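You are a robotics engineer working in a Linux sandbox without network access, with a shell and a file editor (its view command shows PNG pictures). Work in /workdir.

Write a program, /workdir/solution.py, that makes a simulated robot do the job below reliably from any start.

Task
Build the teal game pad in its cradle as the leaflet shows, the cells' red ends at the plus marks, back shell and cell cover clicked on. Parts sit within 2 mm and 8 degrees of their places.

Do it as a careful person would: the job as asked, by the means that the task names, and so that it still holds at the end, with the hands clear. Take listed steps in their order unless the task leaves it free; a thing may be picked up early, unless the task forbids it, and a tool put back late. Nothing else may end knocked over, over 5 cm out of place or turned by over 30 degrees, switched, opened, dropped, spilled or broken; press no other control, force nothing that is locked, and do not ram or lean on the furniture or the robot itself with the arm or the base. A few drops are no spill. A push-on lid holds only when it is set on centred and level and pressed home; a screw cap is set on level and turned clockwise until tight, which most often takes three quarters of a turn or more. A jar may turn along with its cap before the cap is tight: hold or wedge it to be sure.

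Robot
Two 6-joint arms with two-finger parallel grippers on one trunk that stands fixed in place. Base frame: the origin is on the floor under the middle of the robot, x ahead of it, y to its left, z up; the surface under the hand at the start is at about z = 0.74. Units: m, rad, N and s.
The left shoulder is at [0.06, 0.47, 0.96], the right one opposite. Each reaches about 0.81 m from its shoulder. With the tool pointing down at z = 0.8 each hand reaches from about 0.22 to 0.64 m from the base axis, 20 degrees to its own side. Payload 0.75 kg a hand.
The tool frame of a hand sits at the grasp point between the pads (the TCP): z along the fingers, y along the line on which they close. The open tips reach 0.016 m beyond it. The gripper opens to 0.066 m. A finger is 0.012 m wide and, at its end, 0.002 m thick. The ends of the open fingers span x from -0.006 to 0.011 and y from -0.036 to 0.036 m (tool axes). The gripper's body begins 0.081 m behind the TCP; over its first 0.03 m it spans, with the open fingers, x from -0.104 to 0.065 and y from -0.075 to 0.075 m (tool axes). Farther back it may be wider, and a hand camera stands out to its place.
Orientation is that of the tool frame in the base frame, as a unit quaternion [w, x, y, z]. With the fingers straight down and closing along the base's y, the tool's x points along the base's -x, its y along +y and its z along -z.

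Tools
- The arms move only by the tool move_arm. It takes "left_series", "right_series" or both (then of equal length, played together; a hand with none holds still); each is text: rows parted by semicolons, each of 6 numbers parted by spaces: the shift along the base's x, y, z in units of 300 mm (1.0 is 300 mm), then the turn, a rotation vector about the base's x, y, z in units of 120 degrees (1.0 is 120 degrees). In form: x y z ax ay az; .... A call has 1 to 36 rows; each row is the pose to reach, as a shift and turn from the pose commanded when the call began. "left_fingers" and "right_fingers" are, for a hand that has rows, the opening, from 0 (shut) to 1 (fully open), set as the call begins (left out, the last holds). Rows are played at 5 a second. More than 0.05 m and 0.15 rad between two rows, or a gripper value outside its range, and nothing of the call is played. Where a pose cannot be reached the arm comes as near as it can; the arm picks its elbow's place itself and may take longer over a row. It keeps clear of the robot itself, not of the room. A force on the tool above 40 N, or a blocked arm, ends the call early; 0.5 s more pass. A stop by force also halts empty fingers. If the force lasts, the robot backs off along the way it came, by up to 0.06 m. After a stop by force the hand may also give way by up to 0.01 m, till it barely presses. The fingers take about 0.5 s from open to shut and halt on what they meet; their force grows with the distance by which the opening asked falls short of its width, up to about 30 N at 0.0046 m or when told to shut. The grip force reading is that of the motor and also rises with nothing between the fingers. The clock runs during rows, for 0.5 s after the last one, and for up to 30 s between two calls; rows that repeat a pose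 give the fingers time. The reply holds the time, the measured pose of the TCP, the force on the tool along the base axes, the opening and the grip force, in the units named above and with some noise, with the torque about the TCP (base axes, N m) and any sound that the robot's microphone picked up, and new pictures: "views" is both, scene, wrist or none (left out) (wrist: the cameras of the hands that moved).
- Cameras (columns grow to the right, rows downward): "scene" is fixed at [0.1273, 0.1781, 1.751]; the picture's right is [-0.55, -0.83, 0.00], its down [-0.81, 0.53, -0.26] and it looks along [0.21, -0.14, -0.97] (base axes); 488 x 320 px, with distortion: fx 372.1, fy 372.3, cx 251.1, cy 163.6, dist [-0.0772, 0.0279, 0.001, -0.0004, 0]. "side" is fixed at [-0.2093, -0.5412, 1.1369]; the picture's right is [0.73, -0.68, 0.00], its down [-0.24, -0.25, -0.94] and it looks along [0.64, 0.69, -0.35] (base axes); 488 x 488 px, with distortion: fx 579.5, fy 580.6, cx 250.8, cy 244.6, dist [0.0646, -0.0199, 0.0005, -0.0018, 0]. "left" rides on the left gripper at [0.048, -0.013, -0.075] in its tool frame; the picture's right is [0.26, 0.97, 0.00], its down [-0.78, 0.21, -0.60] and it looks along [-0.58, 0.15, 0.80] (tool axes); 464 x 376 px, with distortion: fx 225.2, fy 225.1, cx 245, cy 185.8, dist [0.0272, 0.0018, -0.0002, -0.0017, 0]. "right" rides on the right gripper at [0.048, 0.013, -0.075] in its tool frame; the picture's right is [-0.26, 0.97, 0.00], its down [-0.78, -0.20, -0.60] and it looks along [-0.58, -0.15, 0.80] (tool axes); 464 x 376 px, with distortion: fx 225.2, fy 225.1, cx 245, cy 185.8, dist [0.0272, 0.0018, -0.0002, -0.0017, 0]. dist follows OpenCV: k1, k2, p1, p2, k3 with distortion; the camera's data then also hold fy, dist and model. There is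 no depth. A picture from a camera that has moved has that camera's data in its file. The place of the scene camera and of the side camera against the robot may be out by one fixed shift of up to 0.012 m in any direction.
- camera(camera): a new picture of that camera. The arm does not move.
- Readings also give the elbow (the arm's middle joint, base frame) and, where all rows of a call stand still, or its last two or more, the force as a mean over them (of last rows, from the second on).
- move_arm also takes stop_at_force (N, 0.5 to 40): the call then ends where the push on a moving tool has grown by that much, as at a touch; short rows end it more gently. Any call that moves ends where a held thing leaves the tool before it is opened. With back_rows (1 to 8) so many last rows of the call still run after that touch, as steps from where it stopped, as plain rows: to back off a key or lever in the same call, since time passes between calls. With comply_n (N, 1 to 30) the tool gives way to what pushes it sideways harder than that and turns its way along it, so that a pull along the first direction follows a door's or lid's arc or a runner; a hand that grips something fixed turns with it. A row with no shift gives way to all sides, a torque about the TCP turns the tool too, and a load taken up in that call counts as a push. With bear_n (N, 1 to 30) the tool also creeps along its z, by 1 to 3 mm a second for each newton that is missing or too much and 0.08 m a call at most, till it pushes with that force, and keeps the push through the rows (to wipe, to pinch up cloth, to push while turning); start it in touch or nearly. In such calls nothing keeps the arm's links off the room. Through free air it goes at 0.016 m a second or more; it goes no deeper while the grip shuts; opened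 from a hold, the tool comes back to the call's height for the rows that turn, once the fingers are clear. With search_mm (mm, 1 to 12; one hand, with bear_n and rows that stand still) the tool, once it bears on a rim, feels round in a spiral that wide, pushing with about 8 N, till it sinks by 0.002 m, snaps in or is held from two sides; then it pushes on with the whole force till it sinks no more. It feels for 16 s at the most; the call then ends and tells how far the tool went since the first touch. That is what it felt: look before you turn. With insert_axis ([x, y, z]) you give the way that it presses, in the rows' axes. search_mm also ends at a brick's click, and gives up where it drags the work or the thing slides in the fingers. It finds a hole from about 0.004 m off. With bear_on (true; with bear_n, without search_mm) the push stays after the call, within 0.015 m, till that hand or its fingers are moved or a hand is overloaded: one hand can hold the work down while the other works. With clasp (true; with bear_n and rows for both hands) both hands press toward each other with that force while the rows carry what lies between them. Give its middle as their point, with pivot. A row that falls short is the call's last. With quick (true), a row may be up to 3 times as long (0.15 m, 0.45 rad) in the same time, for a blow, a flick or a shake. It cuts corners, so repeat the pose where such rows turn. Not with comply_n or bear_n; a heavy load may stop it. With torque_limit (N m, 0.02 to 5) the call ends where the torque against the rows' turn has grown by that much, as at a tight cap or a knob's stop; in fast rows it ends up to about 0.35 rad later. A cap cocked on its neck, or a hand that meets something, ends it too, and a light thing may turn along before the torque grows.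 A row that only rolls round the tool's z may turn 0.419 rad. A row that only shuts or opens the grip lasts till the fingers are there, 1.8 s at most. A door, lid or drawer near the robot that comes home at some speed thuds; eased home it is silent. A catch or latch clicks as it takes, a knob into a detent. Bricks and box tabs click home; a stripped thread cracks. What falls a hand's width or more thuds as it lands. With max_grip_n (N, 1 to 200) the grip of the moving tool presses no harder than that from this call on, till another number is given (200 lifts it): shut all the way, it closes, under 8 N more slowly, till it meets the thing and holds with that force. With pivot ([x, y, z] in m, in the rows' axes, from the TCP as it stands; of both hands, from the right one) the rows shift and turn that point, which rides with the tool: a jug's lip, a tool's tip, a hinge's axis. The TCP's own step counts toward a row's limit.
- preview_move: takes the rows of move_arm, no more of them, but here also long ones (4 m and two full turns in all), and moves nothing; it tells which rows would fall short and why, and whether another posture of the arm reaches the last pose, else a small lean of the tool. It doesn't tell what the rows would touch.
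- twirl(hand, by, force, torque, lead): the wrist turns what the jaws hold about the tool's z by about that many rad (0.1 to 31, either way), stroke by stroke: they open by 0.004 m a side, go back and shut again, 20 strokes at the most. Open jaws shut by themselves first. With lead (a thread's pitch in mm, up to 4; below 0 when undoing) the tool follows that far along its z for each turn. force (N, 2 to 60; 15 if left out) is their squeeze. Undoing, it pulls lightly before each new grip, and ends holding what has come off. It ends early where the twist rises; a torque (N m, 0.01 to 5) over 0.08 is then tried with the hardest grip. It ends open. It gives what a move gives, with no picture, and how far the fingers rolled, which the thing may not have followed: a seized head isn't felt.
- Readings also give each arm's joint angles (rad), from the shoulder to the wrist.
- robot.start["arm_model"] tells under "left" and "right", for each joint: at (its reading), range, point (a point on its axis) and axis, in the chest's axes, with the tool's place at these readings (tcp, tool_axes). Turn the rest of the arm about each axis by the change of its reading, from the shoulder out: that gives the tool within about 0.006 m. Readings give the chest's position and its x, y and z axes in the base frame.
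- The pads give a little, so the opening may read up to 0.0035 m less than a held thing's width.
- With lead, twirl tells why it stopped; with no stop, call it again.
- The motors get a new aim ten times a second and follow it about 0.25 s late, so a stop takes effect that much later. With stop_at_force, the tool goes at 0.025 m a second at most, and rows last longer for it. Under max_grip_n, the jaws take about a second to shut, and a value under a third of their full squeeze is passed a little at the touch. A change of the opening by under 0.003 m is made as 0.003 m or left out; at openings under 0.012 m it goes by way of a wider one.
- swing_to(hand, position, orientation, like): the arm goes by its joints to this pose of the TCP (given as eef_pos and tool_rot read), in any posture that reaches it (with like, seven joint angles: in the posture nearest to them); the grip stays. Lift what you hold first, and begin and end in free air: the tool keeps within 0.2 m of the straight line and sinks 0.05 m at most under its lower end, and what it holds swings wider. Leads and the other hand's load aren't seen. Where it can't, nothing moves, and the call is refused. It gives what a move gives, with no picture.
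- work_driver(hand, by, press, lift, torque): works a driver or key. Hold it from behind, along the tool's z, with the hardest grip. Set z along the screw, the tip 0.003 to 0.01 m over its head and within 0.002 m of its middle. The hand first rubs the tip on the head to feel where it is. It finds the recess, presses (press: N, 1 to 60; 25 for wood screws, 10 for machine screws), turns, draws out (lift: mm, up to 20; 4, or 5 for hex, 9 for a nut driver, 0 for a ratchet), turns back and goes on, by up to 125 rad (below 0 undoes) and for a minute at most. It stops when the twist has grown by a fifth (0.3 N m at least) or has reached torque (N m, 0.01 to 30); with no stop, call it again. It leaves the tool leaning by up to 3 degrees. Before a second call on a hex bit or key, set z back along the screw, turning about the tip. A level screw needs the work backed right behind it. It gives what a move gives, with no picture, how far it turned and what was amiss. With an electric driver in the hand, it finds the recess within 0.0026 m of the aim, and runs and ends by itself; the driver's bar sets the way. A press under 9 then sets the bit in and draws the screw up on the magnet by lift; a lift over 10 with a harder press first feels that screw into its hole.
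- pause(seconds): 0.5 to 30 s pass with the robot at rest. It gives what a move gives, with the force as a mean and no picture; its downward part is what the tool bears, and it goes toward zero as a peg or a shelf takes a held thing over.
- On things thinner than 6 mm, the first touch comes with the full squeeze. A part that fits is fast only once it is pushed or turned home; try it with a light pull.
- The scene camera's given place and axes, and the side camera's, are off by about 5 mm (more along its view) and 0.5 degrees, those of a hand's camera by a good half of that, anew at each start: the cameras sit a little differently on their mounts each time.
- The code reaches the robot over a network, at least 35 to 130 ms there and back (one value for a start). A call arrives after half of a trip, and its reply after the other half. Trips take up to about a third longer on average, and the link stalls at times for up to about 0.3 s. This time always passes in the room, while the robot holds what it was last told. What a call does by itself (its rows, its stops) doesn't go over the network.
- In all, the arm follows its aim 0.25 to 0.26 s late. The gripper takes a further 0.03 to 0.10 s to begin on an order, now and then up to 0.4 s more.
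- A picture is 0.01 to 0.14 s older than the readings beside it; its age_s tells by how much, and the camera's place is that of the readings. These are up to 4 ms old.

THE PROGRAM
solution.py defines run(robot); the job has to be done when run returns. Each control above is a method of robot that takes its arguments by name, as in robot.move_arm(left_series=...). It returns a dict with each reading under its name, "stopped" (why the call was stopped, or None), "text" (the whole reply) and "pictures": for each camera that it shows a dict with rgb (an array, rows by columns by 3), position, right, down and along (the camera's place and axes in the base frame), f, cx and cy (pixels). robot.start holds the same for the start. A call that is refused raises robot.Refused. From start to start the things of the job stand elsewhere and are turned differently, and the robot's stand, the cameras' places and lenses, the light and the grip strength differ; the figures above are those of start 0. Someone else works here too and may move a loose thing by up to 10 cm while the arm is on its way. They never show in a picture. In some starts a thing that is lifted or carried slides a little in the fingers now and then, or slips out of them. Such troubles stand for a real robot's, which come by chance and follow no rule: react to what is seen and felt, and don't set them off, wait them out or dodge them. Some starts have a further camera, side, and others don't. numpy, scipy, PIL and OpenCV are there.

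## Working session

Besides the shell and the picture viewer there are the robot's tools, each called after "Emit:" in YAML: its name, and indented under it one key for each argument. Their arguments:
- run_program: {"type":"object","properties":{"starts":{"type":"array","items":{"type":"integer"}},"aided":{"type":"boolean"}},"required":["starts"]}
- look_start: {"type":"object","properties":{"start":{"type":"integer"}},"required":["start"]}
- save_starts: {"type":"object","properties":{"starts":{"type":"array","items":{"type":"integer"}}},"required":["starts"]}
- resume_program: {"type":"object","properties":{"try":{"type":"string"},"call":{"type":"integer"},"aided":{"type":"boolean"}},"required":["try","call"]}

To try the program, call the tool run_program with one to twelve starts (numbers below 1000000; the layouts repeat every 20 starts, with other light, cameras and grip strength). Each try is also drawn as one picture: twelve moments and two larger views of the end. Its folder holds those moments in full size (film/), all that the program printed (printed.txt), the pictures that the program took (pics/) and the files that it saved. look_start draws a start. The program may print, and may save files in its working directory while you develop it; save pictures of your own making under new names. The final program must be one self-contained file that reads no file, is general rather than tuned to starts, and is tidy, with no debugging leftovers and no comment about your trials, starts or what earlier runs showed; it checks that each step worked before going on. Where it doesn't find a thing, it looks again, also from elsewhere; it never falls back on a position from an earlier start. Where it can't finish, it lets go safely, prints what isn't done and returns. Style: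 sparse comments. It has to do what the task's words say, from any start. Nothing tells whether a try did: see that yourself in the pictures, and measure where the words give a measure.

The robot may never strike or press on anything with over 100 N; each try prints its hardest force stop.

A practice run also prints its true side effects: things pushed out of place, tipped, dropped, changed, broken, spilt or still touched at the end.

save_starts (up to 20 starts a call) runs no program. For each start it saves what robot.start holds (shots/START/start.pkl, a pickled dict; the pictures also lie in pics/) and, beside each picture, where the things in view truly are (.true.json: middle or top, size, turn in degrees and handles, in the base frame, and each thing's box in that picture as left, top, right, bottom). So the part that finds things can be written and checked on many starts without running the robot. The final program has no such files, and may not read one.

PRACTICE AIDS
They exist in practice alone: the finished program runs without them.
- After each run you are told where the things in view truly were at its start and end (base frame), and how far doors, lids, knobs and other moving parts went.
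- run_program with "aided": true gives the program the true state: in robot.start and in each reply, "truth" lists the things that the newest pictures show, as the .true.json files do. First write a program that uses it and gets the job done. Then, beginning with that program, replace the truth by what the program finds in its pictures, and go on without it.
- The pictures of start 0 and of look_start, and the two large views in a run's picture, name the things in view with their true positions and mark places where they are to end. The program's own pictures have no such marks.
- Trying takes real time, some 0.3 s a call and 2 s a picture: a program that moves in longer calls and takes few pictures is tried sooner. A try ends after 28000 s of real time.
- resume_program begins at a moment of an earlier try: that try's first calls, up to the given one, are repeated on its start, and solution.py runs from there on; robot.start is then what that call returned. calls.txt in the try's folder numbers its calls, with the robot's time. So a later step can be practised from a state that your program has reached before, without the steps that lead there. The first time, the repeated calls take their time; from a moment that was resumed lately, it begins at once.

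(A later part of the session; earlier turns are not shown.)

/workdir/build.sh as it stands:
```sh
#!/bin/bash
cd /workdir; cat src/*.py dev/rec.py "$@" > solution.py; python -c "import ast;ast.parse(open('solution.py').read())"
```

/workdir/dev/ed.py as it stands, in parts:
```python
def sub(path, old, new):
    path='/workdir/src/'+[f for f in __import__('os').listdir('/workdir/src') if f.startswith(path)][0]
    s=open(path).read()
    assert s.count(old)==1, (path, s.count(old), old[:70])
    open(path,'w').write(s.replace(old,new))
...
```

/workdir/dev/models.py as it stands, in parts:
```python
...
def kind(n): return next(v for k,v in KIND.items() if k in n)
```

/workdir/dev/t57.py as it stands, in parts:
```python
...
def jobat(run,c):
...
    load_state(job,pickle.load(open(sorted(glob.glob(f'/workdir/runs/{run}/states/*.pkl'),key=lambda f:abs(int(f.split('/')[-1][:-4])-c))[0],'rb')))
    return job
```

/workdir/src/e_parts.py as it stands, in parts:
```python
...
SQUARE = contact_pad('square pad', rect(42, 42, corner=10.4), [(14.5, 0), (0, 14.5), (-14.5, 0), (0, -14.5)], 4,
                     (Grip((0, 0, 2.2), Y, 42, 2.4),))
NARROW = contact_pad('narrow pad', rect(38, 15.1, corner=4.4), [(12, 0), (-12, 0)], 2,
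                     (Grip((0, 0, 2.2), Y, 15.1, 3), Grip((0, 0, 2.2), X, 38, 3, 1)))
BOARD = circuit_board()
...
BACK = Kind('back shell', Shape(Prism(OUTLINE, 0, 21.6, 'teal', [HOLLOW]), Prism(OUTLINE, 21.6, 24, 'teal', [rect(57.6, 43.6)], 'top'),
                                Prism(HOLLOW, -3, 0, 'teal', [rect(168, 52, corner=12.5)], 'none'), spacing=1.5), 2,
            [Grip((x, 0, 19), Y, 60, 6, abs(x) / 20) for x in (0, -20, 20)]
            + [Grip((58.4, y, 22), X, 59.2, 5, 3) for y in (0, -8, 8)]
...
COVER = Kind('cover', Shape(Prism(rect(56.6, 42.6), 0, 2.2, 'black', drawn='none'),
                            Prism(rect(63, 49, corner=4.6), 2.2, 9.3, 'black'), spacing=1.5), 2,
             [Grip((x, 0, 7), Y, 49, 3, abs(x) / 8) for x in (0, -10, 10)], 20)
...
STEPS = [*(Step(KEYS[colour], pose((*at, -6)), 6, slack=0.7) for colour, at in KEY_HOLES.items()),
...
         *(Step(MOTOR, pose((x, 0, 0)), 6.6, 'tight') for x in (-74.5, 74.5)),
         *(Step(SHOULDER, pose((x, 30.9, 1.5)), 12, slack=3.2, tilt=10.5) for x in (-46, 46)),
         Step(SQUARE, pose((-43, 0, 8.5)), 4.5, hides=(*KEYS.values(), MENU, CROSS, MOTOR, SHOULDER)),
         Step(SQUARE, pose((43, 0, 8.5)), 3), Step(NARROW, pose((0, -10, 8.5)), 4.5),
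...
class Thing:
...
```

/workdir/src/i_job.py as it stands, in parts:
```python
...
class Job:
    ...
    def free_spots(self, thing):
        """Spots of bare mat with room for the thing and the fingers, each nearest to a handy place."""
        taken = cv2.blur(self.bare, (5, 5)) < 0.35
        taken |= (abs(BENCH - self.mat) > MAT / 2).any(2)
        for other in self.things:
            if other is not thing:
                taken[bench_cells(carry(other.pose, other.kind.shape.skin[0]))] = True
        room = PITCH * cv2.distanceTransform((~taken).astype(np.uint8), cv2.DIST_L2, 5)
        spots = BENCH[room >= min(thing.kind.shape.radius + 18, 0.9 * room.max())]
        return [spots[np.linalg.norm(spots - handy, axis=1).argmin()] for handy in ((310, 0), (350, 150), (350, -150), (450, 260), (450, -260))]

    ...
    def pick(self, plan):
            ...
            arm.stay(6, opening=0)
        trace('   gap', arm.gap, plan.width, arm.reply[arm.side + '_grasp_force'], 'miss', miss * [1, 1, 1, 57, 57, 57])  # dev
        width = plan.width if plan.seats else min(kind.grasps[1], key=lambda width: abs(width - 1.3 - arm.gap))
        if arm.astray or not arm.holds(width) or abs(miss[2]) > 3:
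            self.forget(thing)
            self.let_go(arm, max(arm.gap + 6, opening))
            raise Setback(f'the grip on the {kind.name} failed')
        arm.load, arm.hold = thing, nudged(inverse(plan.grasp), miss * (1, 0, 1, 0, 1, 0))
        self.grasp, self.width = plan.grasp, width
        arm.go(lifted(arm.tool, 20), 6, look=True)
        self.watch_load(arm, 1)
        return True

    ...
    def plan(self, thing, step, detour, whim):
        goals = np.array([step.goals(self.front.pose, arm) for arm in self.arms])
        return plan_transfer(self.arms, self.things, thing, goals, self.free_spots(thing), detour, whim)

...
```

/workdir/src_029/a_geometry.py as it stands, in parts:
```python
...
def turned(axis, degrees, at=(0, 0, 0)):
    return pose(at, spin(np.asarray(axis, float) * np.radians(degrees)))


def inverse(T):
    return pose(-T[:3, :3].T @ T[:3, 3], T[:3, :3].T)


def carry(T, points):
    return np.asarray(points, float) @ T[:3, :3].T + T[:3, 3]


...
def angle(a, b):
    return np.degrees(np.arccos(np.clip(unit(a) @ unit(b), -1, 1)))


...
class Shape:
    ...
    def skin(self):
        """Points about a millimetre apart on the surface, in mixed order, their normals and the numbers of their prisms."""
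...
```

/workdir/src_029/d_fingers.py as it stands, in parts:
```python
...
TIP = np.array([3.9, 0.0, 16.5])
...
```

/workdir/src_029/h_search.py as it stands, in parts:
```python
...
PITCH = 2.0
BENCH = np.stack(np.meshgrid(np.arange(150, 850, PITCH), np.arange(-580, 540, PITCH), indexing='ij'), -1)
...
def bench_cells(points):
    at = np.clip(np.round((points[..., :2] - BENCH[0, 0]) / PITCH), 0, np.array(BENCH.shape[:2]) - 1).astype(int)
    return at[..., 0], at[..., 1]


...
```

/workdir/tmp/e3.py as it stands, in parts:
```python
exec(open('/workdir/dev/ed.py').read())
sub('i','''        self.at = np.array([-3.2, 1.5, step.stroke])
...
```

```bash
cd /workdir && sed -n 1,80p src/h_search.py && cat dev/t103.py dev/t57.py
```

```text
# ---------------------------------------------------------------- search

# Ranges of hue, chroma and value; glare leaves the first two as they are.
COLOURS = {'orange': (17, 27, 75, 255, 150, 999), 'purple': (268, 278, 42, 120, 100, 200), 'pink': (-26, -16, 60, 135, 150, 999),
           'white': (20, 70, 3, 26, 195, 999), 'grey': (-20, 50, 0, 13, 140, 185), 'black': (0, 360, 0, 5, 0, 52),
           'brass': (38, 50, 65, 255, 95, 999), 'yellow': (45, 54, 70, 255, 110, 999), 'red': (-8, 10, 55, 255, 80, 999),
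           'green': (118, 146, 22, 62, 55, 115), 'holder': (32, 46, 15, 30, 150, 200), 'pad': (25, 70, 3, 20, 165, 205),
           'teal': (172, 180, 32, 100, 75, 145), 'mat': (212, 228, 17, 31, 70, 105)}
MAT_COLOUR = np.array([67, 76, 92])
PITCH = 2.0
BENCH = np.stack(np.meshgrid(np.arange(150, 850, PITCH), np.arange(-580, 540, PITCH), indexing='ij'), -1)


def shade_at(way):
    """How dark the hand's shadow may make a spot that lies this far from the camera."""
    return np.clip((way ** 2).sum(-1) / 205 ** 2, 0.5, 1)


def likeness(colours, name, shade=1.0):
    h0, h1, c0, c1, v0, v1 = COLOURS[name]
    c0, v0 = c0 * shade, v0 * shade
    hue, chroma, value = np.moveaxis(colours, -1, 0)
    off_hue = np.sin(np.radians(np.minimum(abs((hue - (h0 + h1) / 2 + 180) % 360 - 180) - (h1 - h0) / 2, 90)))
    misses = (off_hue * chroma / (9 - 6 * shade + 0.015 * chroma), np.maximum(c0 - chroma, chroma - c1) / (3 + 0.08 * chroma),
              np.maximum(v0 - value, value - v1) / (10 + 0.2 * value))
    return np.exp(-0.5 * sum(np.maximum(miss, 0) ** 2 for miss in misses))


def balance(views, mat):
    """Sets each view's gains so that the mat has its standard colour."""
    points = BENCH[::5, ::5][(abs(BENCH[::5, ::5] - mat) < MAT / 2 - 30).all(2)]
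    points, logs = np.c_[points, np.full(len(points), TABLE)], {}
    for view in views:
        pixels = view.pixels(points)
        shown = view.clear(pixels) & (unit(points - view.pose[:3, 3]) @ view.pose[:3, 2] > 0.5)
        logs[view] = np.log(sample(view.smooth, pixels)[shown] + 1)
    for view in views:
        usual = np.vstack([own for other, own in logs.items() if other.arm is view.arm])
        cast = np.ptp(usual - np.log(MAT_COLOUR), axis=1)
        usual = np.median(usual[cast < np.percentile(cast, 15) + 0.1], 0)
        alike = logs[view][np.ptp(logs[view] - usual, axis=1) < 0.25]
        view.gain = (MAT_COLOUR / np.exp(np.median(alike, 0) if len(alike) > 40 else usual)).astype(np.float32)


def bench_cells(points):
    at = np.clip(np.round((points[..., :2] - BENCH[0, 0]) / PITCH), 0, np.array(BENCH.shape[:2]) - 1).astype(int)
    return at[..., 0], at[..., 1]


def mosaic(views, colour, height):
    """For each cell of the bench, how well the views agree that the colour lies there at this height."""
    size = BENCH.shape[1::-1]
    coarse = cv2.resize(BENCH, (size[0] // 5, size[1] // 5))
    coarse = np.dstack([coarse, np.full(coarse.shape[:2], height)])
    total, weights = np.zeros(BENCH.shape[:2]), np.full(BENCH.shape[:2], 1e-3)
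    for view in views:
        way = view.pose[:3, 3] - coarse
        weight = unit(way)[..., 2] ** 6 * 200 ** 2 / (way ** 2).sum(-1) * (way @ view.pose[:3, 2] < -30)
        pixels = cv2.resize(view.pixels(coarse).astype(np.float32), size)
        weight = cv2.resize(weight, size)
        used = weight > 0.002
        used[used] = view.clear(pixels[used])
        total[used] += weight[used] * likeness(view.colours(pixels)[used], colour, cv2.resize(shade_at(way), size)[used])
        weights[used] += weight[used]
    return (total / weights).astype(np.float32)


def peaks(response, count, apart):
    """The cells of the highest peaks."""
    top = (response == cv2.dilate(response, np.ones((2 * int(apart / PITCH) + 1,) * 2))) & (response > 0.08)
    return np.argwhere(top)[np.argsort(-response[top])[:count]]


def plan_view(shape, T):
    """For each colour that the shape shows from above: its cells, its height and the cells round about."""
    points, colours = carry(T, shape.skin[0]), np.array([p.colour for p in shape.prisms])[shape.skin[2] - 1]
    half = int(np.linalg.norm(points[:, :2], axis=1).max() / PITCH) + 6
    top = np.full((2 * half + 1,) * 2, -1)
exec(open('/workdir/dev/t57.py').read())
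def trace(*a): pass
job=jobat('029_start94',765);others=[t for t in job.things if t.kind is not BACK]
print(len(BACK.rests),[ (r[2,2].round(2),r[2,3].round(1)) for r in BACK.rests],BACK.shape.middle)
G,W,C=BACK.grasps
for x in (635,645,655,665):
  for y in (-40,-10,20):
    row=[]
    for h in (70,80,90,100,110):
        T=turned(Z,h,(x,y,743));rel=Relief(others,T[:3,3])
        c=np.array([grasp_costs(a,BACK,T@BACK.symmetries,rel,5.5)[0] for a in job.arms])
        k=np.unravel_index(c.argmin(),c.shape);row.append(f'{c.min():5.1f} {"LR"[k[0]]}{C[k[2]]:4.1f}')
    print(x,y,' | '.join(row))
th=Thing(BACK,turned(Z,75,(643.6,-8.4,743)));job.things=others+[th]
p=job.plan(th,STEPS[-2],3,0);print(p.cost,p.seats,p.arm.side,carry(p.grasp,TIP),angle(p.pick[:3,2],-Z),(p.put@inverse(p.grasp))[:3,3])
print(job.free_spots(th))
im=cv2.resize((job.bare*255).astype(np.uint8)[::-1,::-1],None,fx=2,fy=2);cv2.imwrite('/workdir/tmp/a.png',im);print(job.bare.shape,PITCH,BENCH[0,0],BENCH[-1,-1])
exec(open('/workdir/dev/logs.py').read())
import time
K={k.name:k for k in [*KEYS.values(),MENU,CROSS,MOTOR,SHOULDER,SQUARE,NARROW,BOARD,CELL,BACK,COVER,FRONT,CRADLE]}
def state(run,c):
    A=arms_of(run);arms=list(A.values())
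    fs=sorted(glob.glob(f'/workdir/runs/{run}/states/*.pkl'),key=lambda f:abs(int(f.split('/')[-1][:-4])-c))
    st=pickle.load(open(fs[0],'rb'))
    return arms,[Thing(K[n],T,None if s is None else STEPS[s],*L) for n,T,s,*L in st['things']]
_r=open('/workdir/dev/rec.py').read();exec(_r[_r.index('KINDS ='):_r.index('def restore')])
def jobat(run,c):
    job=Job.__new__(Job);job.flaws=[];job.arms=list(arms_of(run).values())
    load_state(job,pickle.load(open(sorted(glob.glob(f'/workdir/runs/{run}/states/*.pkl'),key=lambda f:abs(int(f.split('/')[-1][:-4])-c))[0],'rb')))
    return job
```

```bash
cd /workdir && cat src/g_planning.py
```

```text
# ---------------------------------------------------------------- planning

MAT = np.array([390.0, 640.0])
TRUNK = 176.0
FALLEN = 35
CHANCE = np.random.default_rng(0)
PICK_STROKE, RELEASE_STROKE = 11.0, 3.5
HAND_CORNERS = np.vstack([BODY[ConvexHull(BODY).vertices], on_fingers(finger_section(TIP[2]), FULL_GAP)[:, 1::2].reshape(-1, 3)])
VIEW_TURNS = np.array([aimed((0, 0, 0), yaw, lean) @ turned(X, side) for yaw, lean, side in itertools.product(
    range(0, 360, 20), range(-30, 61, 6), range(-24, 25, 12))])


class Relief:
    """The heights of the known things round a spot, a cell to the millimetre."""
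    HALF = 230
    MARGINS = ((0, 0.2, 12), (1, 0.5, 2.5), (2, 0.8, 1.2), (3, 1.1, 0.6), (5, 1.4, 0.3))

    def __init__(self, things, spot):
        self.origin = spot[:2] - self.HALF
        self.heights = np.full((2 * self.HALF,) * 2, TABLE, np.float32)
        for thing in things:
            points = carry(thing.pose, thing.kind.shape.skin[0])
            np.maximum.at(self.heights, self.cells(points), points[:, 2].astype(np.float32))
        self.widened = {}

    def cells(self, points):
        at = np.clip(points[..., :2] - self.origin, 0, 2 * self.HALF - 1).astype(int)
        return at[..., 0], at[..., 1]

    def above(self, points, radius):
        """How far the points lie above the highest thing within the radius."""
        if radius not in self.widened:
            form = cv2.MORPH_ELLIPSE if radius < 8 else cv2.MORPH_RECT
            self.widened[radius] = cv2.dilate(self.heights, cv2.getStructuringElement(form, (2 * radius + 1,) * 2))
        return points[..., 2] - self.widened[radius][self.cells(points)]

    def footing(self, shape, T):
        """How far the shape must be lifted from T to lie on what is there."""
        return max(0.0, -np.percentile(self.above(carry(T, shape.skin[0][:400]), 0), 12))

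    def clash(self, shape, poses):
        """A cost for each pose in which the shape would come down on something."""
        points = carry_all(poses, shape.skin[0][:400]) * (1, 1, 0) + Z * TABLE
        return 30 * (self.above(points, 3) < -1).any(1)

    def crowding(self, tools, widths, stroke):
        """A cost for each tool pose that grows as the hand comes near things."""
        cost = np.zeros(len(tools))
        for width in np.unique(widths):
            same = widths == width
            hand = np.vstack([on_fingers(FINGER_SKIN, min(gap, FULL_GAP)).reshape(-1, 3) for gap in (width, width + stroke)])
            points = carry_all(tools[same], hand)
            for radius, margin, price in self.MARGINS:
                cost[same] += price * np.clip(margin - self.above(points, radius).min(1), 0, 3 if radius == 0 else 1)
        room = self.above(carry_all(tools, BODY), 16).min(1)
        return cost + np.where(room < 6, np.inf, 6 * np.exp(-np.maximum(room, 0) / 10))

    def stroke(self, tool, width):
        """How far the fingers have room to open."""
        return min((11, 9, 7, 5.5, 4), key=lambda stroke: (1 + stroke / 10) * self.crowding(tool[None], np.array([width]), stroke)[0] + 25 / stroke)


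def strain(arm, tools):
    """A cost for each tool pose that grows toward the limits of the arm, the trunk and the leaflets behind the mat."""
    q = arm.joints_for(tools)
    spare = np.minimum(q - LOWEST, HIGHEST - q)
    cost = (np.array([2, 2.5, 7, 2, 3, 4]) * np.exp(-np.maximum(spare, -0.03) / (0.1, 0.06, 0.12, 0.2, 0.12, 0.12))).sum(-1)
    x, y, z = np.moveaxis(carry_all(tools, HAND_CORNERS), -1, 0)
    behind = x - (arm.mat[0] + MAT[0] / 2) - 0.5 * (z - TABLE) + 30 * (abs(y - arm.mat[1]) > MAT[1] / 2 + 90)
    cost += np.clip(behind.max(1) / 15 + 1, 0, 2.5) ** 2
    barred = (x < TRUNK) | (np.hypot(x - arm.shoulder[0], y - arm.shoulder[1]) < 165)
    barred |= (abs(y - arm.mat[1]) > MAT[1] / 2 + 40) & (z < TABLE + 45) & (HAND_CORNERS[:, 2] < 0)
    return np.where((spare < (0.05, -0.03, 0.01, 0.1, 0.05, 0.1)).any(-1) | barred.any(1), np.inf, cost)


def grasp_costs(arm, kind, poses, relief, stroke):
    """The cost of each grasp of the part in each of the poses, and the tool's poses for them."""
    grasps, widths, _ = kind.grasps
    tools = poses[:, None] @ grasps
    cost = np.full(tools.shape[:2], np.inf)
    lean = np.degrees(np.arccos(np.clip(-tools[..., 2, 2], -1, 1)))
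    k = np.nonzero((lean < 56) & (abs(tools[..., 2, 1]) < 0.6))
    if len(k[0]):
        sight = np.degrees(np.arccos(-tools[k][:, 2, :3] @ unit(TIP - arm.mount[:3, 3])))
        tilt = np.degrees(np.arcsin(tools[k][:, 2, 1]))
        cost[k] = (lean[k] / 28) ** 2 + (np.maximum(sight - 22, 0) / 26) ** 2 + (tilt / 15) ** 2
        cost[k] += np.maximum(strain(arm, tools[k]), strain(arm, lifted(tools[k], 65)))
    k = np.nonzero(cost < 25)
    if len(k[0]):
        cost[k] += relief.crowding(tools[k], widths[k[1]], stroke)
    return np.where(cost < 25, cost, np.inf), tools


def cheapest(cost, tools):
    """For each arm and grasp the least cost over the poses, and the tool's pose for it."""
    arms, grasps = np.indices(cost[:, 0].shape)
    best = arms, cost.argmin(1), grasps
    return cost[best], tools[best]


@dataclass
class Transfer:
    """One grasp that takes a thing from where it lies to its seat or to a spot on the mat."""
    cost: float
    arm: Arm
    thing: Thing
    number: int
    pick: np.ndarray
    put: np.ndarray
    seats: bool

    def __post_init__(self):
        self.grasp, self.width, _ = (column[self.number] for column in self.thing.kind.grasps)


def leaning_on(rest, shape, tilts):
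    """The rest, tilted by each of the angles about either level axis and set on the plane, with a cost for each."""
    poses = [(turned(axis, tilt) @ rest, (tilt / 9) ** 2) for tilt in tilts for axis in (X, Y)[:1 + bool(tilt)]]
    return [lifted(T, -carry(T, shape.corners)[:, 2].min()) for T, _ in poses], np.array([cost for _, cost in poses])


def plan_transfer(arms, things, thing, goals, spots, detour, whim=0.0):
    """The best first leg toward one of either arm's goals: straight there, or to a free spot from which the thing is taken anew.

    A thing that has fallen over is stood up in one or more legs, and may be let go with a tilt."""
    kind, others = thing.kind, [other for other in things if other is not thing]

    def costs(poses, relief, stroke):
        each = zip(arms, np.broadcast_to(poses, (len(arms), *poses.shape[-3:])))
        return [np.array(column) for column in zip(*(grasp_costs(arm, kind, own, relief, stroke) for arm, own in each))]

    here, own = Relief(others, thing.middle), kind.grasps[2] + whim * CHANCE.random(len(kind.grasps[2]))
    for stroke in (PICK_STROKE, PICK_STROKE / 2):
        first, picks = cheapest(*costs(thing.pose @ kind.symmetries, here, stroke))
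        if (own + first).min() < 12:
            break
    last, puts = cheapest(*costs(goals, Relief(others, goals[0, 0, :3, 3]), RELEASE_STROKE))
    onward = own + 1.5 * (last + [strain(arm, tools) for arm, tools in zip(arms, puts)])
    onward[:, kind.grasps[2] >= MAKESHIFT] = np.inf
    seats = np.ones(last.shape, bool)
    fallen = kind.tumble(thing.pose) > FALLEN
    yaws = np.array([turned(Z, yaw) for yaw in range(0, 360, 30 if fallen else 15)])
    rests = sorted((rest for rest in kind.rests if kind.tumble(rest) < 135), key=kind.tumble) if fallen else kind.rests[:1]
    for rest in rests if np.isfinite(first).any() else ():
        if (first + onward).min() <= max(onward.min() + (own + first).min() + detour, 45 * (rest is not kind.rests[0])) < np.inf:
            break
        tilted, wobble = leaning_on(rest, kind.shape, (0, -10, 10, -20, 20) if fallen else (0,))
        for spot, before in itertools.product(spots[:3 if fallen else 5], [onward]):
            poses = np.vstack([pose((*spot, TABLE)) @ yaws @ T for T in tilted])
            there = Relief(others, poses[0, :3, 3])
            cost, tools = costs(poses, there, PICK_STROKE)
            cost += there.clash(kind.shape, poses)[:, None]
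            later = (cost[:, :len(yaws)] + before[:, None]).min((0, 2))
            total, tools = cheapest(detour + 0.5 * own + 0.6 * cost + np.add.outer(wobble, later).reshape(-1, 1), tools)
            better = total < onward
            onward, puts[better], seats[better] = np.minimum(total, onward), tools[better], False
    best = np.unravel_index((first + onward).argmin(), first.shape)
    return Transfer((first + onward)[best], arms[best[0]], thing, best[1], picks[best], puts[best], seats[best])


def obstacles(arms, things, thing):
    """The loose things near this one, first those without which it is easiest to take."""
    skin = cKDTree(carry(thing.pose, thing.kind.shape.skin[0]))
    gaps = {other: skin.query(carry(other.pose, other.kind.shape.skin[0][:2000]))[0].min()
            for other in things if other is not thing and other.local is None and other.sure}

    def ease(without):
        relief = Relief([other for other in things if other not in (thing, without)], thing.middle)
        return min(grasp_costs(arm, thing.kind, thing.pose @ thing.kind.symmetries, relief, PICK_STROKE / 2)[0].min() for arm in arms)

    costs = {other: ease(other) for other in gaps if gaps[other] < 110}
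    return sorted((other for other in costs if np.isfinite(costs[other]) or gaps[other] < 40), key=lambda other: (costs[other], gaps[other]))


def viewpoint(arm, target, distance, ray, yaw=None):
    """A pose from which the hand's camera sees the target, about along the ray: (cost, pose)."""
    tools = VIEW_TURNS.copy()
    rays = tools[:, :3, :3] @ unit([-0.4, -0.1 * arm.sign, 0.92])
    tools[:, :3, 3] = target - distance * rays - tools[:, :3, :3] @ arm.mount[:3, 3]
    low = np.maximum(SAFE_HEIGHT - carry_all(tools, HAND_CORNERS)[..., 2].min(1), 0)
    tools[:, :3, 3] -= rays * (low / np.maximum(-rays[:, 2], 0.3))[:, None]
    cost = strain(arm, tools) + (angle(rays, ray) / 16) ** 2 + low / 60
    if yaw is None:
        cost += 0.3 * abs(arm.joints_for(tools) - arm.q).max(1)
    else:
        cost += (angle(tools[:, :3, 1], aimed(target, yaw)[:3, 1]) / 25) ** 2
    return cost.min(), tools[cost.argmin()]
```

```bash
cd /workdir && cat dev/ed.py && python - <<'E'
exec(open('dev/ed.py').read())
sub('i',"""        for other in self.things:
            if other is not thing:
                taken[bench_cells(carry(other.pose, other.kind.shape.skin[0]))] = True
""","""        for other in self.things:
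            if other is not thing:
                taken |= footprint(other, 0)
""")
sub('i',"""        self.grasp, self.width = plan.grasp, width
""","""        self.grasp, self.width = plan.grasp, width
        self.bare[footprint(thing, 12)] = 1
""")
sub('h',"""def mosaic(views, colour, height):""","""def footprint(thing, margin):
    cells = np.zeros(BENCH.shape[:2], np.uint8)
    cells[bench_cells(carry(thing.pose, thing.kind.shape.skin[0]))] = 1
    return cv2.dilate(cells, np.ones((2 * int(margin / PITCH) + 1,) * 2)) > 0


def mosaic(views, colour, height):""")
E
cat > dev/t104.py <<'E'
exec(open('/workdir/dev/t57.py').read())
def trace(*a): pass
job0=jobat('029_start94',0)
job=jobat('029_start94',765);others=[t for t in job.things if t.kind is not BACK]
a=job.bare.copy()
for t in job0.things:
    if t.local is None and t.kind not in (BACK,COVER): job.bare[footprint(t,12)]=1
th=Thing(BACK,turned(Z,75,(643.6,-8.4,743)));job.things=others+[th]
p=job.plan(th,STEPS[-2],3,0);print(p.cost,p.seats,p.arm.side,carry(p.grasp,TIP),angle(p.pick[:3,2],-Z),(p.put@inverse(p.grasp))[:3,3])
print(job.free_spots(th))
im=cv2.resize((np.hstack([a[::-1,::-1],job.bare[::-1,::-1]])*255).astype(np.uint8),None,fx=1,fy=1);cv2.imwrite('/workdir/tmp/a.png',im)
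E
python dev/t104.py
```

```text
def sub(path, old, new):
    path='/workdir/src/'+[f for f in __import__('os').listdir('/workdir/src') if f.startswith(path)][0]
    s=open(path).read()
    assert s.count(old)==1, (path, s.count(old), old[:70])
    open(path,'w').write(s.replace(old,new))
def between(path, start, end, new):
    path='/workdir/src/'+[f for f in __import__('os').listdir('/workdir/src') if f.startswith(path)][0]
    s=open(path).read()
    assert s.count(start)==1, (path, s.count(start), start[:70])
    a=s.index(start); b=s.index(end,a+1)
    open(path,'w').write(s[:a]+new+s[b:])
26.100487032516064 False right [64.59  0.33 18.09] 37.12175591345587 [ 435.99 -149.99  743.  ]
[array([ 436., -150.]), array([ 436., -150.]), array([ 436., -150.]), array([ 436., -150.]), array([ 450., -176.])]
```

View /workdir/tmp/a.png

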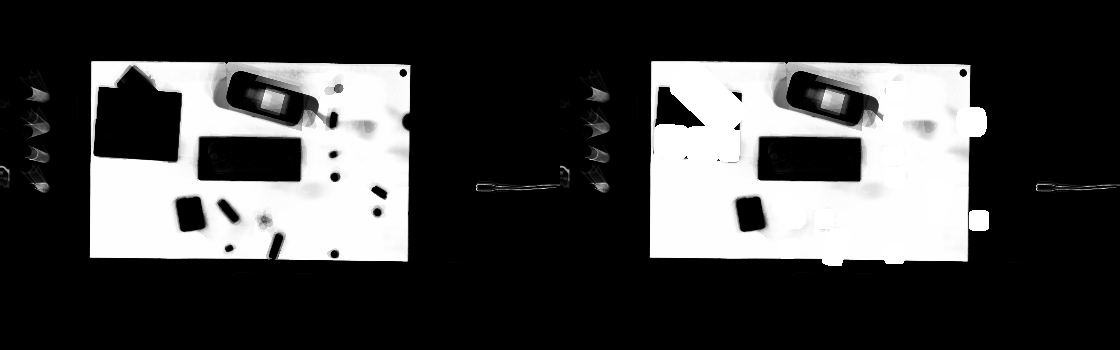

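```bash
cd /workdir && ls runs/029_start94 runs/029_start94/film | head -40; ls runs/029_start94/pics | head -5; python - <<'E'
import cv2,glob
f=sorted(glob.glob('/workdir/runs/029_start94/film/*'))
ims=[cv2.imread(x) for x in (f[0],f[-1])]
print([i.shape for i in ims], f[0], f[-1])
import numpy as np
h=min(i.shape[0] for i in ims)
cv2.imwrite('/workdir/tmp/a.png',np.hstack([cv2.resize(i,None,fx=600/i.shape[0],fy=600/i.shape[0]) for i in ims]))
E
```

```text
runs/029_start94:
calls.txt
film
film.png
log.pkl
pics
printed.txt
solution.py
states
trace.txt

runs/029_start94/film:
00_0s.png
01_62s.png
02_121s.png
03_234s.png
04_370s.png
05_568s.png
06_865s.png
07_1083s.png
08_1338s.png
09_1657s.png
10_2066s.png
11_2461s.png
000_left.json
000_left.png
000_right.json
000_right.png
000_scene.json
[(400, 640, 3), (400, 640, 3)] /workdir/runs/029_start94/film/00_0s.png /workdir/runs/029_start94/film/11_2461s.png
```

View /workdir/tmp/a.png

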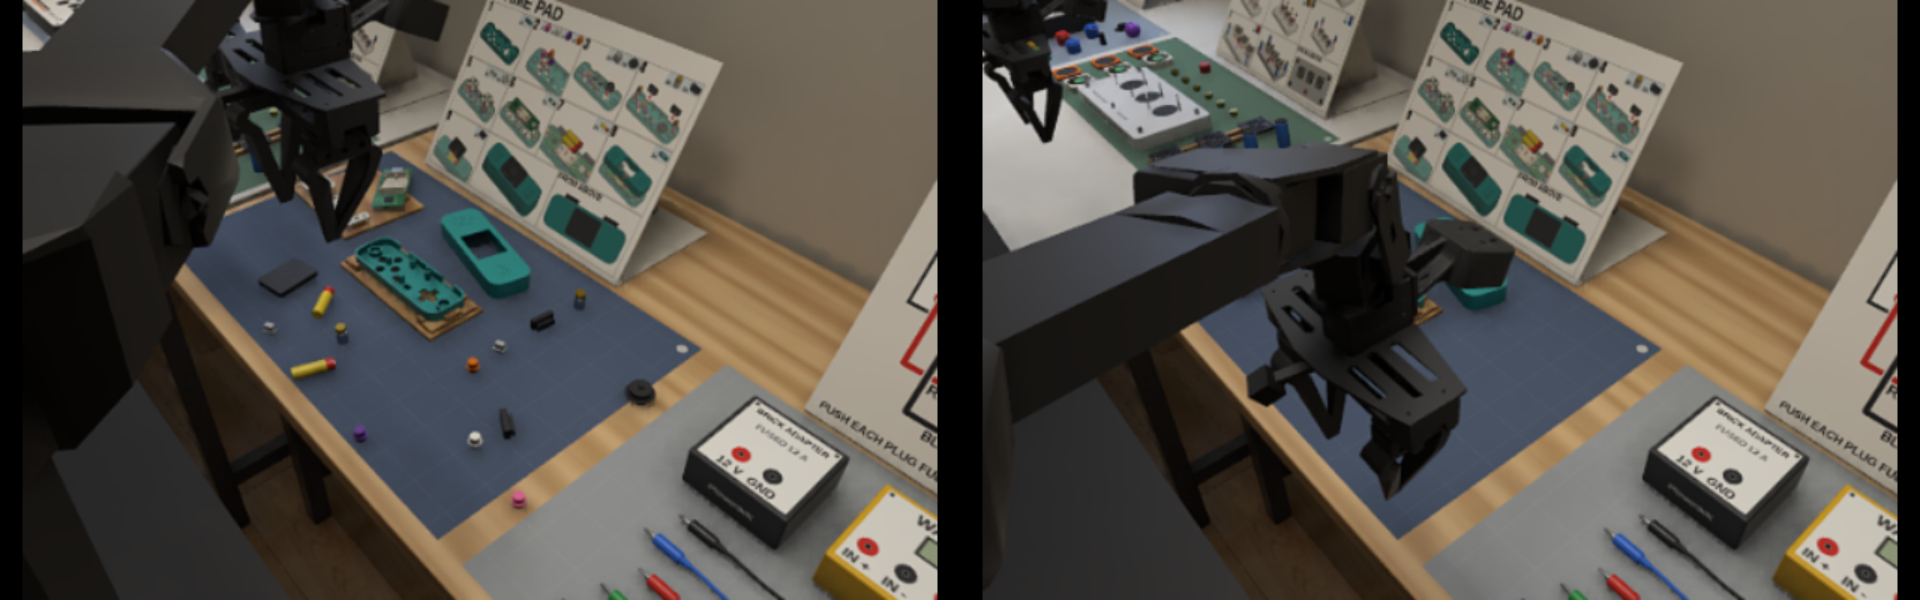

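```bash
cd /workdir && cat src/e_parts.py
```

```text
# ---------------------------------------------------------------- parts

ROUND = 24
MAKESHIFT = 15
KEY_HOLES = {'pink': (-57.5, 0), 'orange': (-43, 14.5), 'purple': (-28.5, 0), 'white': (-43, -14.5)}
OUTLINE, HOLLOW = rect(176, 60, corner=16.5), rect(170.8, 54.8, corner=13.9)


@dataclass
class Grip:
    """Two faces to pinch: the point between them, the line across, and how far the tips should pass the point.

    A grip that costs MAKESHIFT or more only brings a part within better reach."""
    centre: tuple
    across: np.ndarray
    width: float
    reach: float
    cost: float = 0.0


@dataclass(eq=False)
class Kind:
    """A kind of part; it looks the same after a 1/turns turn about its z."""
    name: str
    shape: Shape
    turns: int = 1
    grips: tuple = ()
    squeeze: float = 30.0
    down: tuple = (0, 0, -1)
    level: float = TABLE

    @property
    def clarity(self):
        """The least support at which a fit counts; glossy black parts show faint edges."""
        return 0.27 if self.shape.prisms[0].colour == 'black' else 0.37

    @cached_property
    def symmetries(self):
        return np.array([turned(Z, 360 * k / self.turns) for k in range(self.turns)])

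    def tumble(self, T):
        """By how many degrees it is turned over from the way in which it usually lies."""
        return angle(T[2, :3] @ self.symmetries[:, :3, :3], -np.array(self.down)).min()

    @cached_property
    def rests(self):
        """The poses in which it lies steady on a level plane through the origin, the usual one first."""
        centre = self.shape.centroid
        hull = ConvexHull(self.shape.corners - centre)
        tipped = unit(hull.equations[:, None, :3] + 0.08 * np.vstack([np.eye(3), -np.eye(3)]))
        steady = (tipped @ hull.points[hull.vertices].T).max(2).min(1) > -hull.equations[:, 3] - 0.01
        faces, found = sorted(hull.equations[steady], key=lambda face: -face[:3] @ self.down), []
        for *down, depth in faces:
            down = (np.hypot(*down[:2]), 0, down[2]) if self.turns == ROUND else down
            if depth > 1.32 * faces[0][3] and all(angle(S[:3, :3] @ down, -R[2, :3]) > 9 for R in found for S in self.symmetries):
                R = Rotation.align_vectors(-Z, down)[0].as_matrix()
                found.append(pose(-depth * Z - R @ centre, R))
        return found

    @cached_property
    def grasps(self):
        """Tool poses in the part's frame, with their widths and costs."""
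        found = []
        for grip, sign in itertools.product(self.grips, (1, -1)):
            across, down = sign * grip.across, unit(grip.across * grip.across[2] - Z)
            fingers = on_fingers(FINGER_SKIN, grip.width + 2.4).reshape(-1, 3)
            for R, back in itertools.product(about(across, np.radians(np.arange(0, 360, 6))), (0, 0.3, 0.6, 0.9)):
                R = np.c_[np.cross(across, R @ down), across, R @ down]
                G = pose(grip.centre - R @ (TIP - Z * grip.reach * (1 - back)), R)
                tight = [self.shape.inside(carry(G, fingers + Z * room)).any() for room in (0.8, 1.6, 2.4)]
                if not tight[0]:
                    found.append((G, grip.width, grip.cost + 1.5 * back + 2 * back ** 2 + 1.3 * sum(tight)))
        return [np.array(column) for column in zip(*found)]


def front_shell():
    holes = [disc(12.4, *at) for at in KEY_HOLES.values()] + [plus(28.6, 10.3, 43)]
    holes += [rect(11.7, 7.7, x, -10) for x in (-12, 12)]
    wall = np.vstack([[(-57.1, 30)], np.roll(OUTLINE, -7, 0), [(57.1, 30), (57.1, 27.4)],
                      np.roll(HOLLOW, -7, 0)[::-1], [(-57.1, 27.4)]])
    prisms = [Prism(OUTLINE, -2.4, 0, 'teal', holes), Prism(OUTLINE, 0, 1.8, 'teal', [HOLLOW]),
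              Prism(wall, 1.8, 10.5, 'teal'), Prism(rect(69.8, 2.6, 0, 28.7), 1.8, 10.5, 'teal'),
              Prism(rect(6, 6, -43), 0, 11.3, 'teal'), Prism(rect(6, 6, 0, -10), 0, 11.3, 'teal')]
    for side in (-1, 1):
        prisms += [Prism(disc(19, 74.5 * side), 0, 6.6, 'teal', [disc(14.4, 74.5 * side)]),
                   Prism(disc(7.6, 16 * side, 19.5), 0, 12.9, 'teal'), Prism(disc(3.6, 16 * side, 19.5), 12.9, 18.9, 'teal')]
    return Kind('front shell', Shape(*prisms, spacing=1.5))


def round_key(colour):
    shape = Shape(Prism(disc(11.1), 0, 6, colour), Prism(disc(15.1), 6, 7.1, colour), Prism(disc(10.9), 7.1, 14.5, colour))
    grips = Grip((0, 0, 12), Y, 10.9, 3), Grip((0, 0, 0.5), Y, 11.1, 4, 3), Grip((0, 0, 8), Y, 15.1, 3, 3)
    return Kind(colour + ' key', shape, ROUND, grips)


def contact_pad(name, outline, dots, turns, grips):
    prisms = [Prism(disc(4.9, *at), 2.9, 3.9, 'black') for at in dots]
    return Kind(name, Shape(Prism(outline, 0, 3.9, 'pad', [rect(6.6, 6.6)]), *prisms), turns, grips, 10, level=TABLE + 14)


def circuit_board():
    prisms = [Prism(rect(126, 48, corner=3.5), 0, 1.6, 'green', [disc(4.8, x, 19.5) for x in (-16, 16)]),
              Prism(rect(56.2, 37.6, 0, -3.25), 1.6, 3.7, 'holder'),
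              Prism(rect(14.4, 14.4, -46.1), 1.6, 2.6, 'black'), Prism(rect(15.6, 17.8, 52.1), 1.6, 4.2, 'steel')]
    for side in (-1, 1):
        prisms += [Prism(rect(2.4, 37.6, 26.9 * side, -3.25), 1.6, 12.85, 'holder'),
                   Prism(plus(9.5, 2.6, 35.1, 8.8 * side - 3.25), 0.6, 1.6, 'holder')]
        prisms += [Prism(rect(5.9, 2.4, 18 * side, 17.6 * k - 3.25), 3.7, 10.5, 'holder') for k in (-1, 0, 1)]
    grips = [Grip((0, y, 9), X, 56.2, 4, cost) for y, cost in ((-3.25, 0.3), (-11, 1.5), (3, 0), (9, 0.3))]
    grips += [Grip((x, -3.25, 8.5), Y, 37.6, 4, 3) for x in (-22.5, 22.5)]
    return Kind('board', Shape(*prisms, spacing=1.5), 1, grips)


FRONT = front_shell()
PLATE = Prism(rect(199, 83.1), -14.6, -9.9, 'wood')
CRADLE = Kind('cradle', Shape(PLATE, *[Prism(rect(24, 70, x), -9.9, 2, 'wood') for x in (-80, 80)], spacing=4))
CRADLED = Shape(*FRONT.shape.prisms, PLATE, spacing=1.5)
KEYS = {colour: round_key(colour) for colour in KEY_HOLES}
MENU = Kind('menu key', Shape(Prism(rect(10.8, 6.7), 0, 5.2, 'grey'), Prism(rect(14.1, 10.05), 5.2, 6.4, 'grey'),
                              Prism(rect(11.3, 7.35), 6.4, 13.5, 'grey')), 2,
            (Grip((0, 0, 11.2), Y, 7.35, 3), Grip((0, 0, 11.2), X, 11.3, 3), Grip((0, 0, 0), Y, 6.7, 3.5, 2), Grip((0, 0, 0), X, 10.8, 3.5, 2),
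             Grip((0, 0, 7), Y, 10.05, 3, 3), Grip((0, 0, 7), X, 14.1, 3, 3)))
CROSS = Kind('cross key', Shape(Prism(plus(27.2, 9), 0, 6, 'black'), Prism(disc(34.1), 6, 7.1, 'black'),
                                Prism(disc(25.6), 7.1, 14.5, 'black'), Prism(rect(5.95, 5.95), 14.5, 17.3, 'black')), 4,
             [Grip((0, 0, 13), spin(Z * a) @ Y, 25.6, 2.8) for a in np.arange(6) * np.pi / 12] + [Grip((0, 0, 2), Y, 27.2, 3, 1)])
MOTOR = Kind('motor', Shape(Prism(disc(13.6), 0, 17, 'steel'), Prism(disc(3), 17, 18.3, 'steel', drawn='none'),
                            Prism(disc(12.5), 18.3, 23.9, 'brass')), ROUND, (Grip((0, 0, 16), Y, 13.6, 4), Grip((0, 0, 8), Y, 13.6, 4, 1)))
SHOULDER = Kind('shoulder key', Shape(Prism(rect(31.7, 6.9, 0, 3.1), 0, 14.2, 'black'), Prism(rect(21.4, 3.7, 0, -2.2), 1.8, 8.2, 'black'),
                                      Prism(rect(26.6, 1.7, 0, -4.9), 0, 8.2, 'black')), 1,
                (*(Grip((0, y, 11), X, 31.7, 3.5, y - 3.3) for y in (3.3, 4.4, 5.5)), Grip((0, 1.5, 9), X, 31.7, 2.5, 3),
                 Grip((0, 3.1, 12.4), Y, 6.9, 2.6, 3.5)))
SQUARE = contact_pad('square pad', rect(42, 42, corner=10.4), [(14.5, 0), (0, 14.5), (-14.5, 0), (0, -14.5)], 4,
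                     (Grip((0, 0, 2.2), Y, 42, 2.4),))
NARROW = contact_pad('narrow pad', rect(38, 15.1, corner=4.4), [(12, 0), (-12, 0)], 2,
                     (Grip((0, 0, 2.2), Y, 15.1, 3), Grip((0, 0, 2.2), X, 38, 3, 1)))
BOARD = circuit_board()
CELL = Kind('cell', Shape(Prism(disc(14.15), -24.3, 15, 'yellow'), Prism(disc(14.15), 15, 24.3, 'red'),
                          Prism(disc(5), 24.3, 25.3, 'steel', drawn='none')), ROUND,
            [Grip((0, 0, z), Y, 14.15, 3, abs(z) / 8) for z in (0, -5, 5)], down=(1, 0, 0))
BACK = Kind('back shell', Shape(Prism(OUTLINE, 0, 21.6, 'teal', [HOLLOW]), Prism(OUTLINE, 21.6, 24, 'teal', [rect(57.6, 43.6)], 'top'),
                                Prism(HOLLOW, -3, 0, 'teal', [rect(168, 52, corner=12.5)], 'none'), spacing=1.5), 2,
            [Grip((x, 0, 19), Y, 60, 6, abs(x) / 20) for x in (0, -20, 20)]
            + [Grip((58.4, y, 22), X, 59.2, 5, 3) for y in (0, -8, 8)]
            + [Grip((66, 0, 20), spin(X * tilt) @ Y, 60 + 10 * abs(tilt), 6, MAKESHIFT + 30 * abs(tilt)) for tilt in (0, -0.17, 0.17)], 20)
COVER = Kind('cover', Shape(Prism(rect(56.6, 42.6), 0, 2.2, 'black', drawn='none'),
                            Prism(rect(63, 49, corner=4.6), 2.2, 9.3, 'black'), spacing=1.5), 2,
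             [Grip((x, 0, 7), Y, 49, 3, abs(x) / 8) for x in (0, -10, 10)], 20)


@dataclass(eq=False)
class Step:
    """A part's seat in the front shell's frame, how far it slides in, and whether it is loose, tight or snaps.

    It is steered by its base, goes in corner first by the tilt, and may be let go as far above the seat as the slack says.
    The kinds that it hides are looked over first."""
    kind: Kind
    seat: np.ndarray
    stroke: float
    fit: str = 'loose'
    base: Kind = FRONT
    slack: float = 0.0
    tilt: float = 0.0
    hides: tuple = ()

    @property
    def margins(self):
        """How far the part may be off its seat."""
        tilts = {SHOULDER: (11, 6), CELL: (6, 7.5)}.get(self.kind, (6, 6))
        return np.r_[1.6, 1.6, 1 if self.fit == 'tight' else 1.5, np.radians([*tilts, 6])]

    def goals(self, shell, arm):
        return lifted(shell @ self.seat @ self.kind.symmetries @ turned(Y, arm.sign * self.tilt), self.slack)

    def nearest_seat(self, local):
        return min(self.seat @ self.kind.symmetries, key=lambda seat: np.linalg.norm(difference(seat, local)[3:]))


STEPS = [*(Step(KEYS[colour], pose((*at, -6)), 6, slack=0.7) for colour, at in KEY_HOLES.items()),
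         *(Step(MENU, pose((x, -10, -5.2)), 5.2) for x in (-12, 12)), Step(CROSS, pose((43, 0, -6)), 6),
         *(Step(MOTOR, pose((x, 0, 0)), 6.6, 'tight') for x in (-74.5, 74.5)),
         *(Step(SHOULDER, pose((x, 30.9, 1.5)), 12, slack=3.2, tilt=10.5) for x in (-46, 46)),
         Step(SQUARE, pose((-43, 0, 8.5)), 4.5, hides=(*KEYS.values(), MENU, CROSS, MOTOR, SHOULDER)),
         Step(SQUARE, pose((43, 0, 8.5)), 3), Step(NARROW, pose((0, -10, 8.5)), 4.5),
         Step(BOARD, pose((0, 0, 12.9)), 6, hides=(SQUARE, NARROW, MOTOR, SHOULDER)),
         *(Step(CELL, turned(Y, 90, (-0.5, y, 23.7)), 8, 'snap', BOARD) for y in (5.55, -12.05)),
         Step(BACK, pose((0, 0, 10.5)), 3, 'snap', hides=(BOARD, MOTOR)),
         Step(COVER, pose((0, 0, 32.3)), 2.2, 'snap', BACK)]


@dataclass(eq=False)
class Thing:
    kind: Kind
    pose: np.ndarray
    step: Step = None
    local: np.ndarray = None
    sure: bool = True

    @property
    def middle(self):
        return carry(self.pose, self.kind.shape.middle)
```

```bash
cd /workdir && python - <<'E'
exec(open('dev/ed.py').read())
sub('i',"""        self.bare[footprint(thing, 12)] = 1
""","""        if kind not in (BOARD, SQUARE, NARROW):
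            self.bare[footprint(thing, 12)] = 1
""")
E
sed -i 's/t.kind not in (BACK,COVER)/t.kind not in (BACK,COVER,BOARD,SQUARE,NARROW)/' dev/t104.py && python dev/t104.py; grep -n "level\b" src/*.py | head -20; ./build.sh
```

```text
26.100487032516064 False right [64.59  0.33 18.09] 37.12175591345587 [ 435.99 -149.99  743.  ]
[array([ 436., -150.]), array([ 436., -150.]), array([ 436., -150.]), array([ 436., -150.]), array([ 450., -176.])]
src/c_vision.py:189:    """The level shift of T within the radius at which its edges best meet the picture's: (merit, pose)."""
src/e_parts.py:32:    level: float = TABLE
src/e_parts.py:49:        """The poses in which it lies steady on a level plane through the origin, the usual one first."""
src/e_parts.py:100:    return Kind(name, Shape(Prism(outline, 0, 3.9, 'pad', [rect(6.6, 6.6)]), *prisms), turns, grips, 10, level=TABLE + 14)
src/g_planning.py:119:    """The rest, tilted by each of the angles about either level axis and set on the plane, with a cost for each."""
src/h_search.py:177:                    images[name] = mosaic(views, name, kind.level + 0.9 * height)
src/h_search.py:185:        spots.append([shifted(poses[k], np.r_[BENCH[row, column] + shifts[there[k].argmax()], kind.level])
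src/h_search.py:197:    """The pose nearest to the thing's in which it lies the usual way on its level."""
src/h_search.py:199:    T = turned(Z, heading(thing.pose @ inverse(kind.rests[0]))) @ lifted(kind.rests[0], kind.level)
src/h_search.py:214:        guesses = [lifted(T, rise) for T in guesses for rise in dict.fromkeys((relief.footing(shape, T), TABLE - kind.level))]
src/h_search.py:229:    It looks for parts that lie the usual way on their level, or else for those that lie anyhow and on anything."""
src/h_search.py:237:            raised = carry(T, shape.corners)[:, 2].min() > kind.level + 1
```

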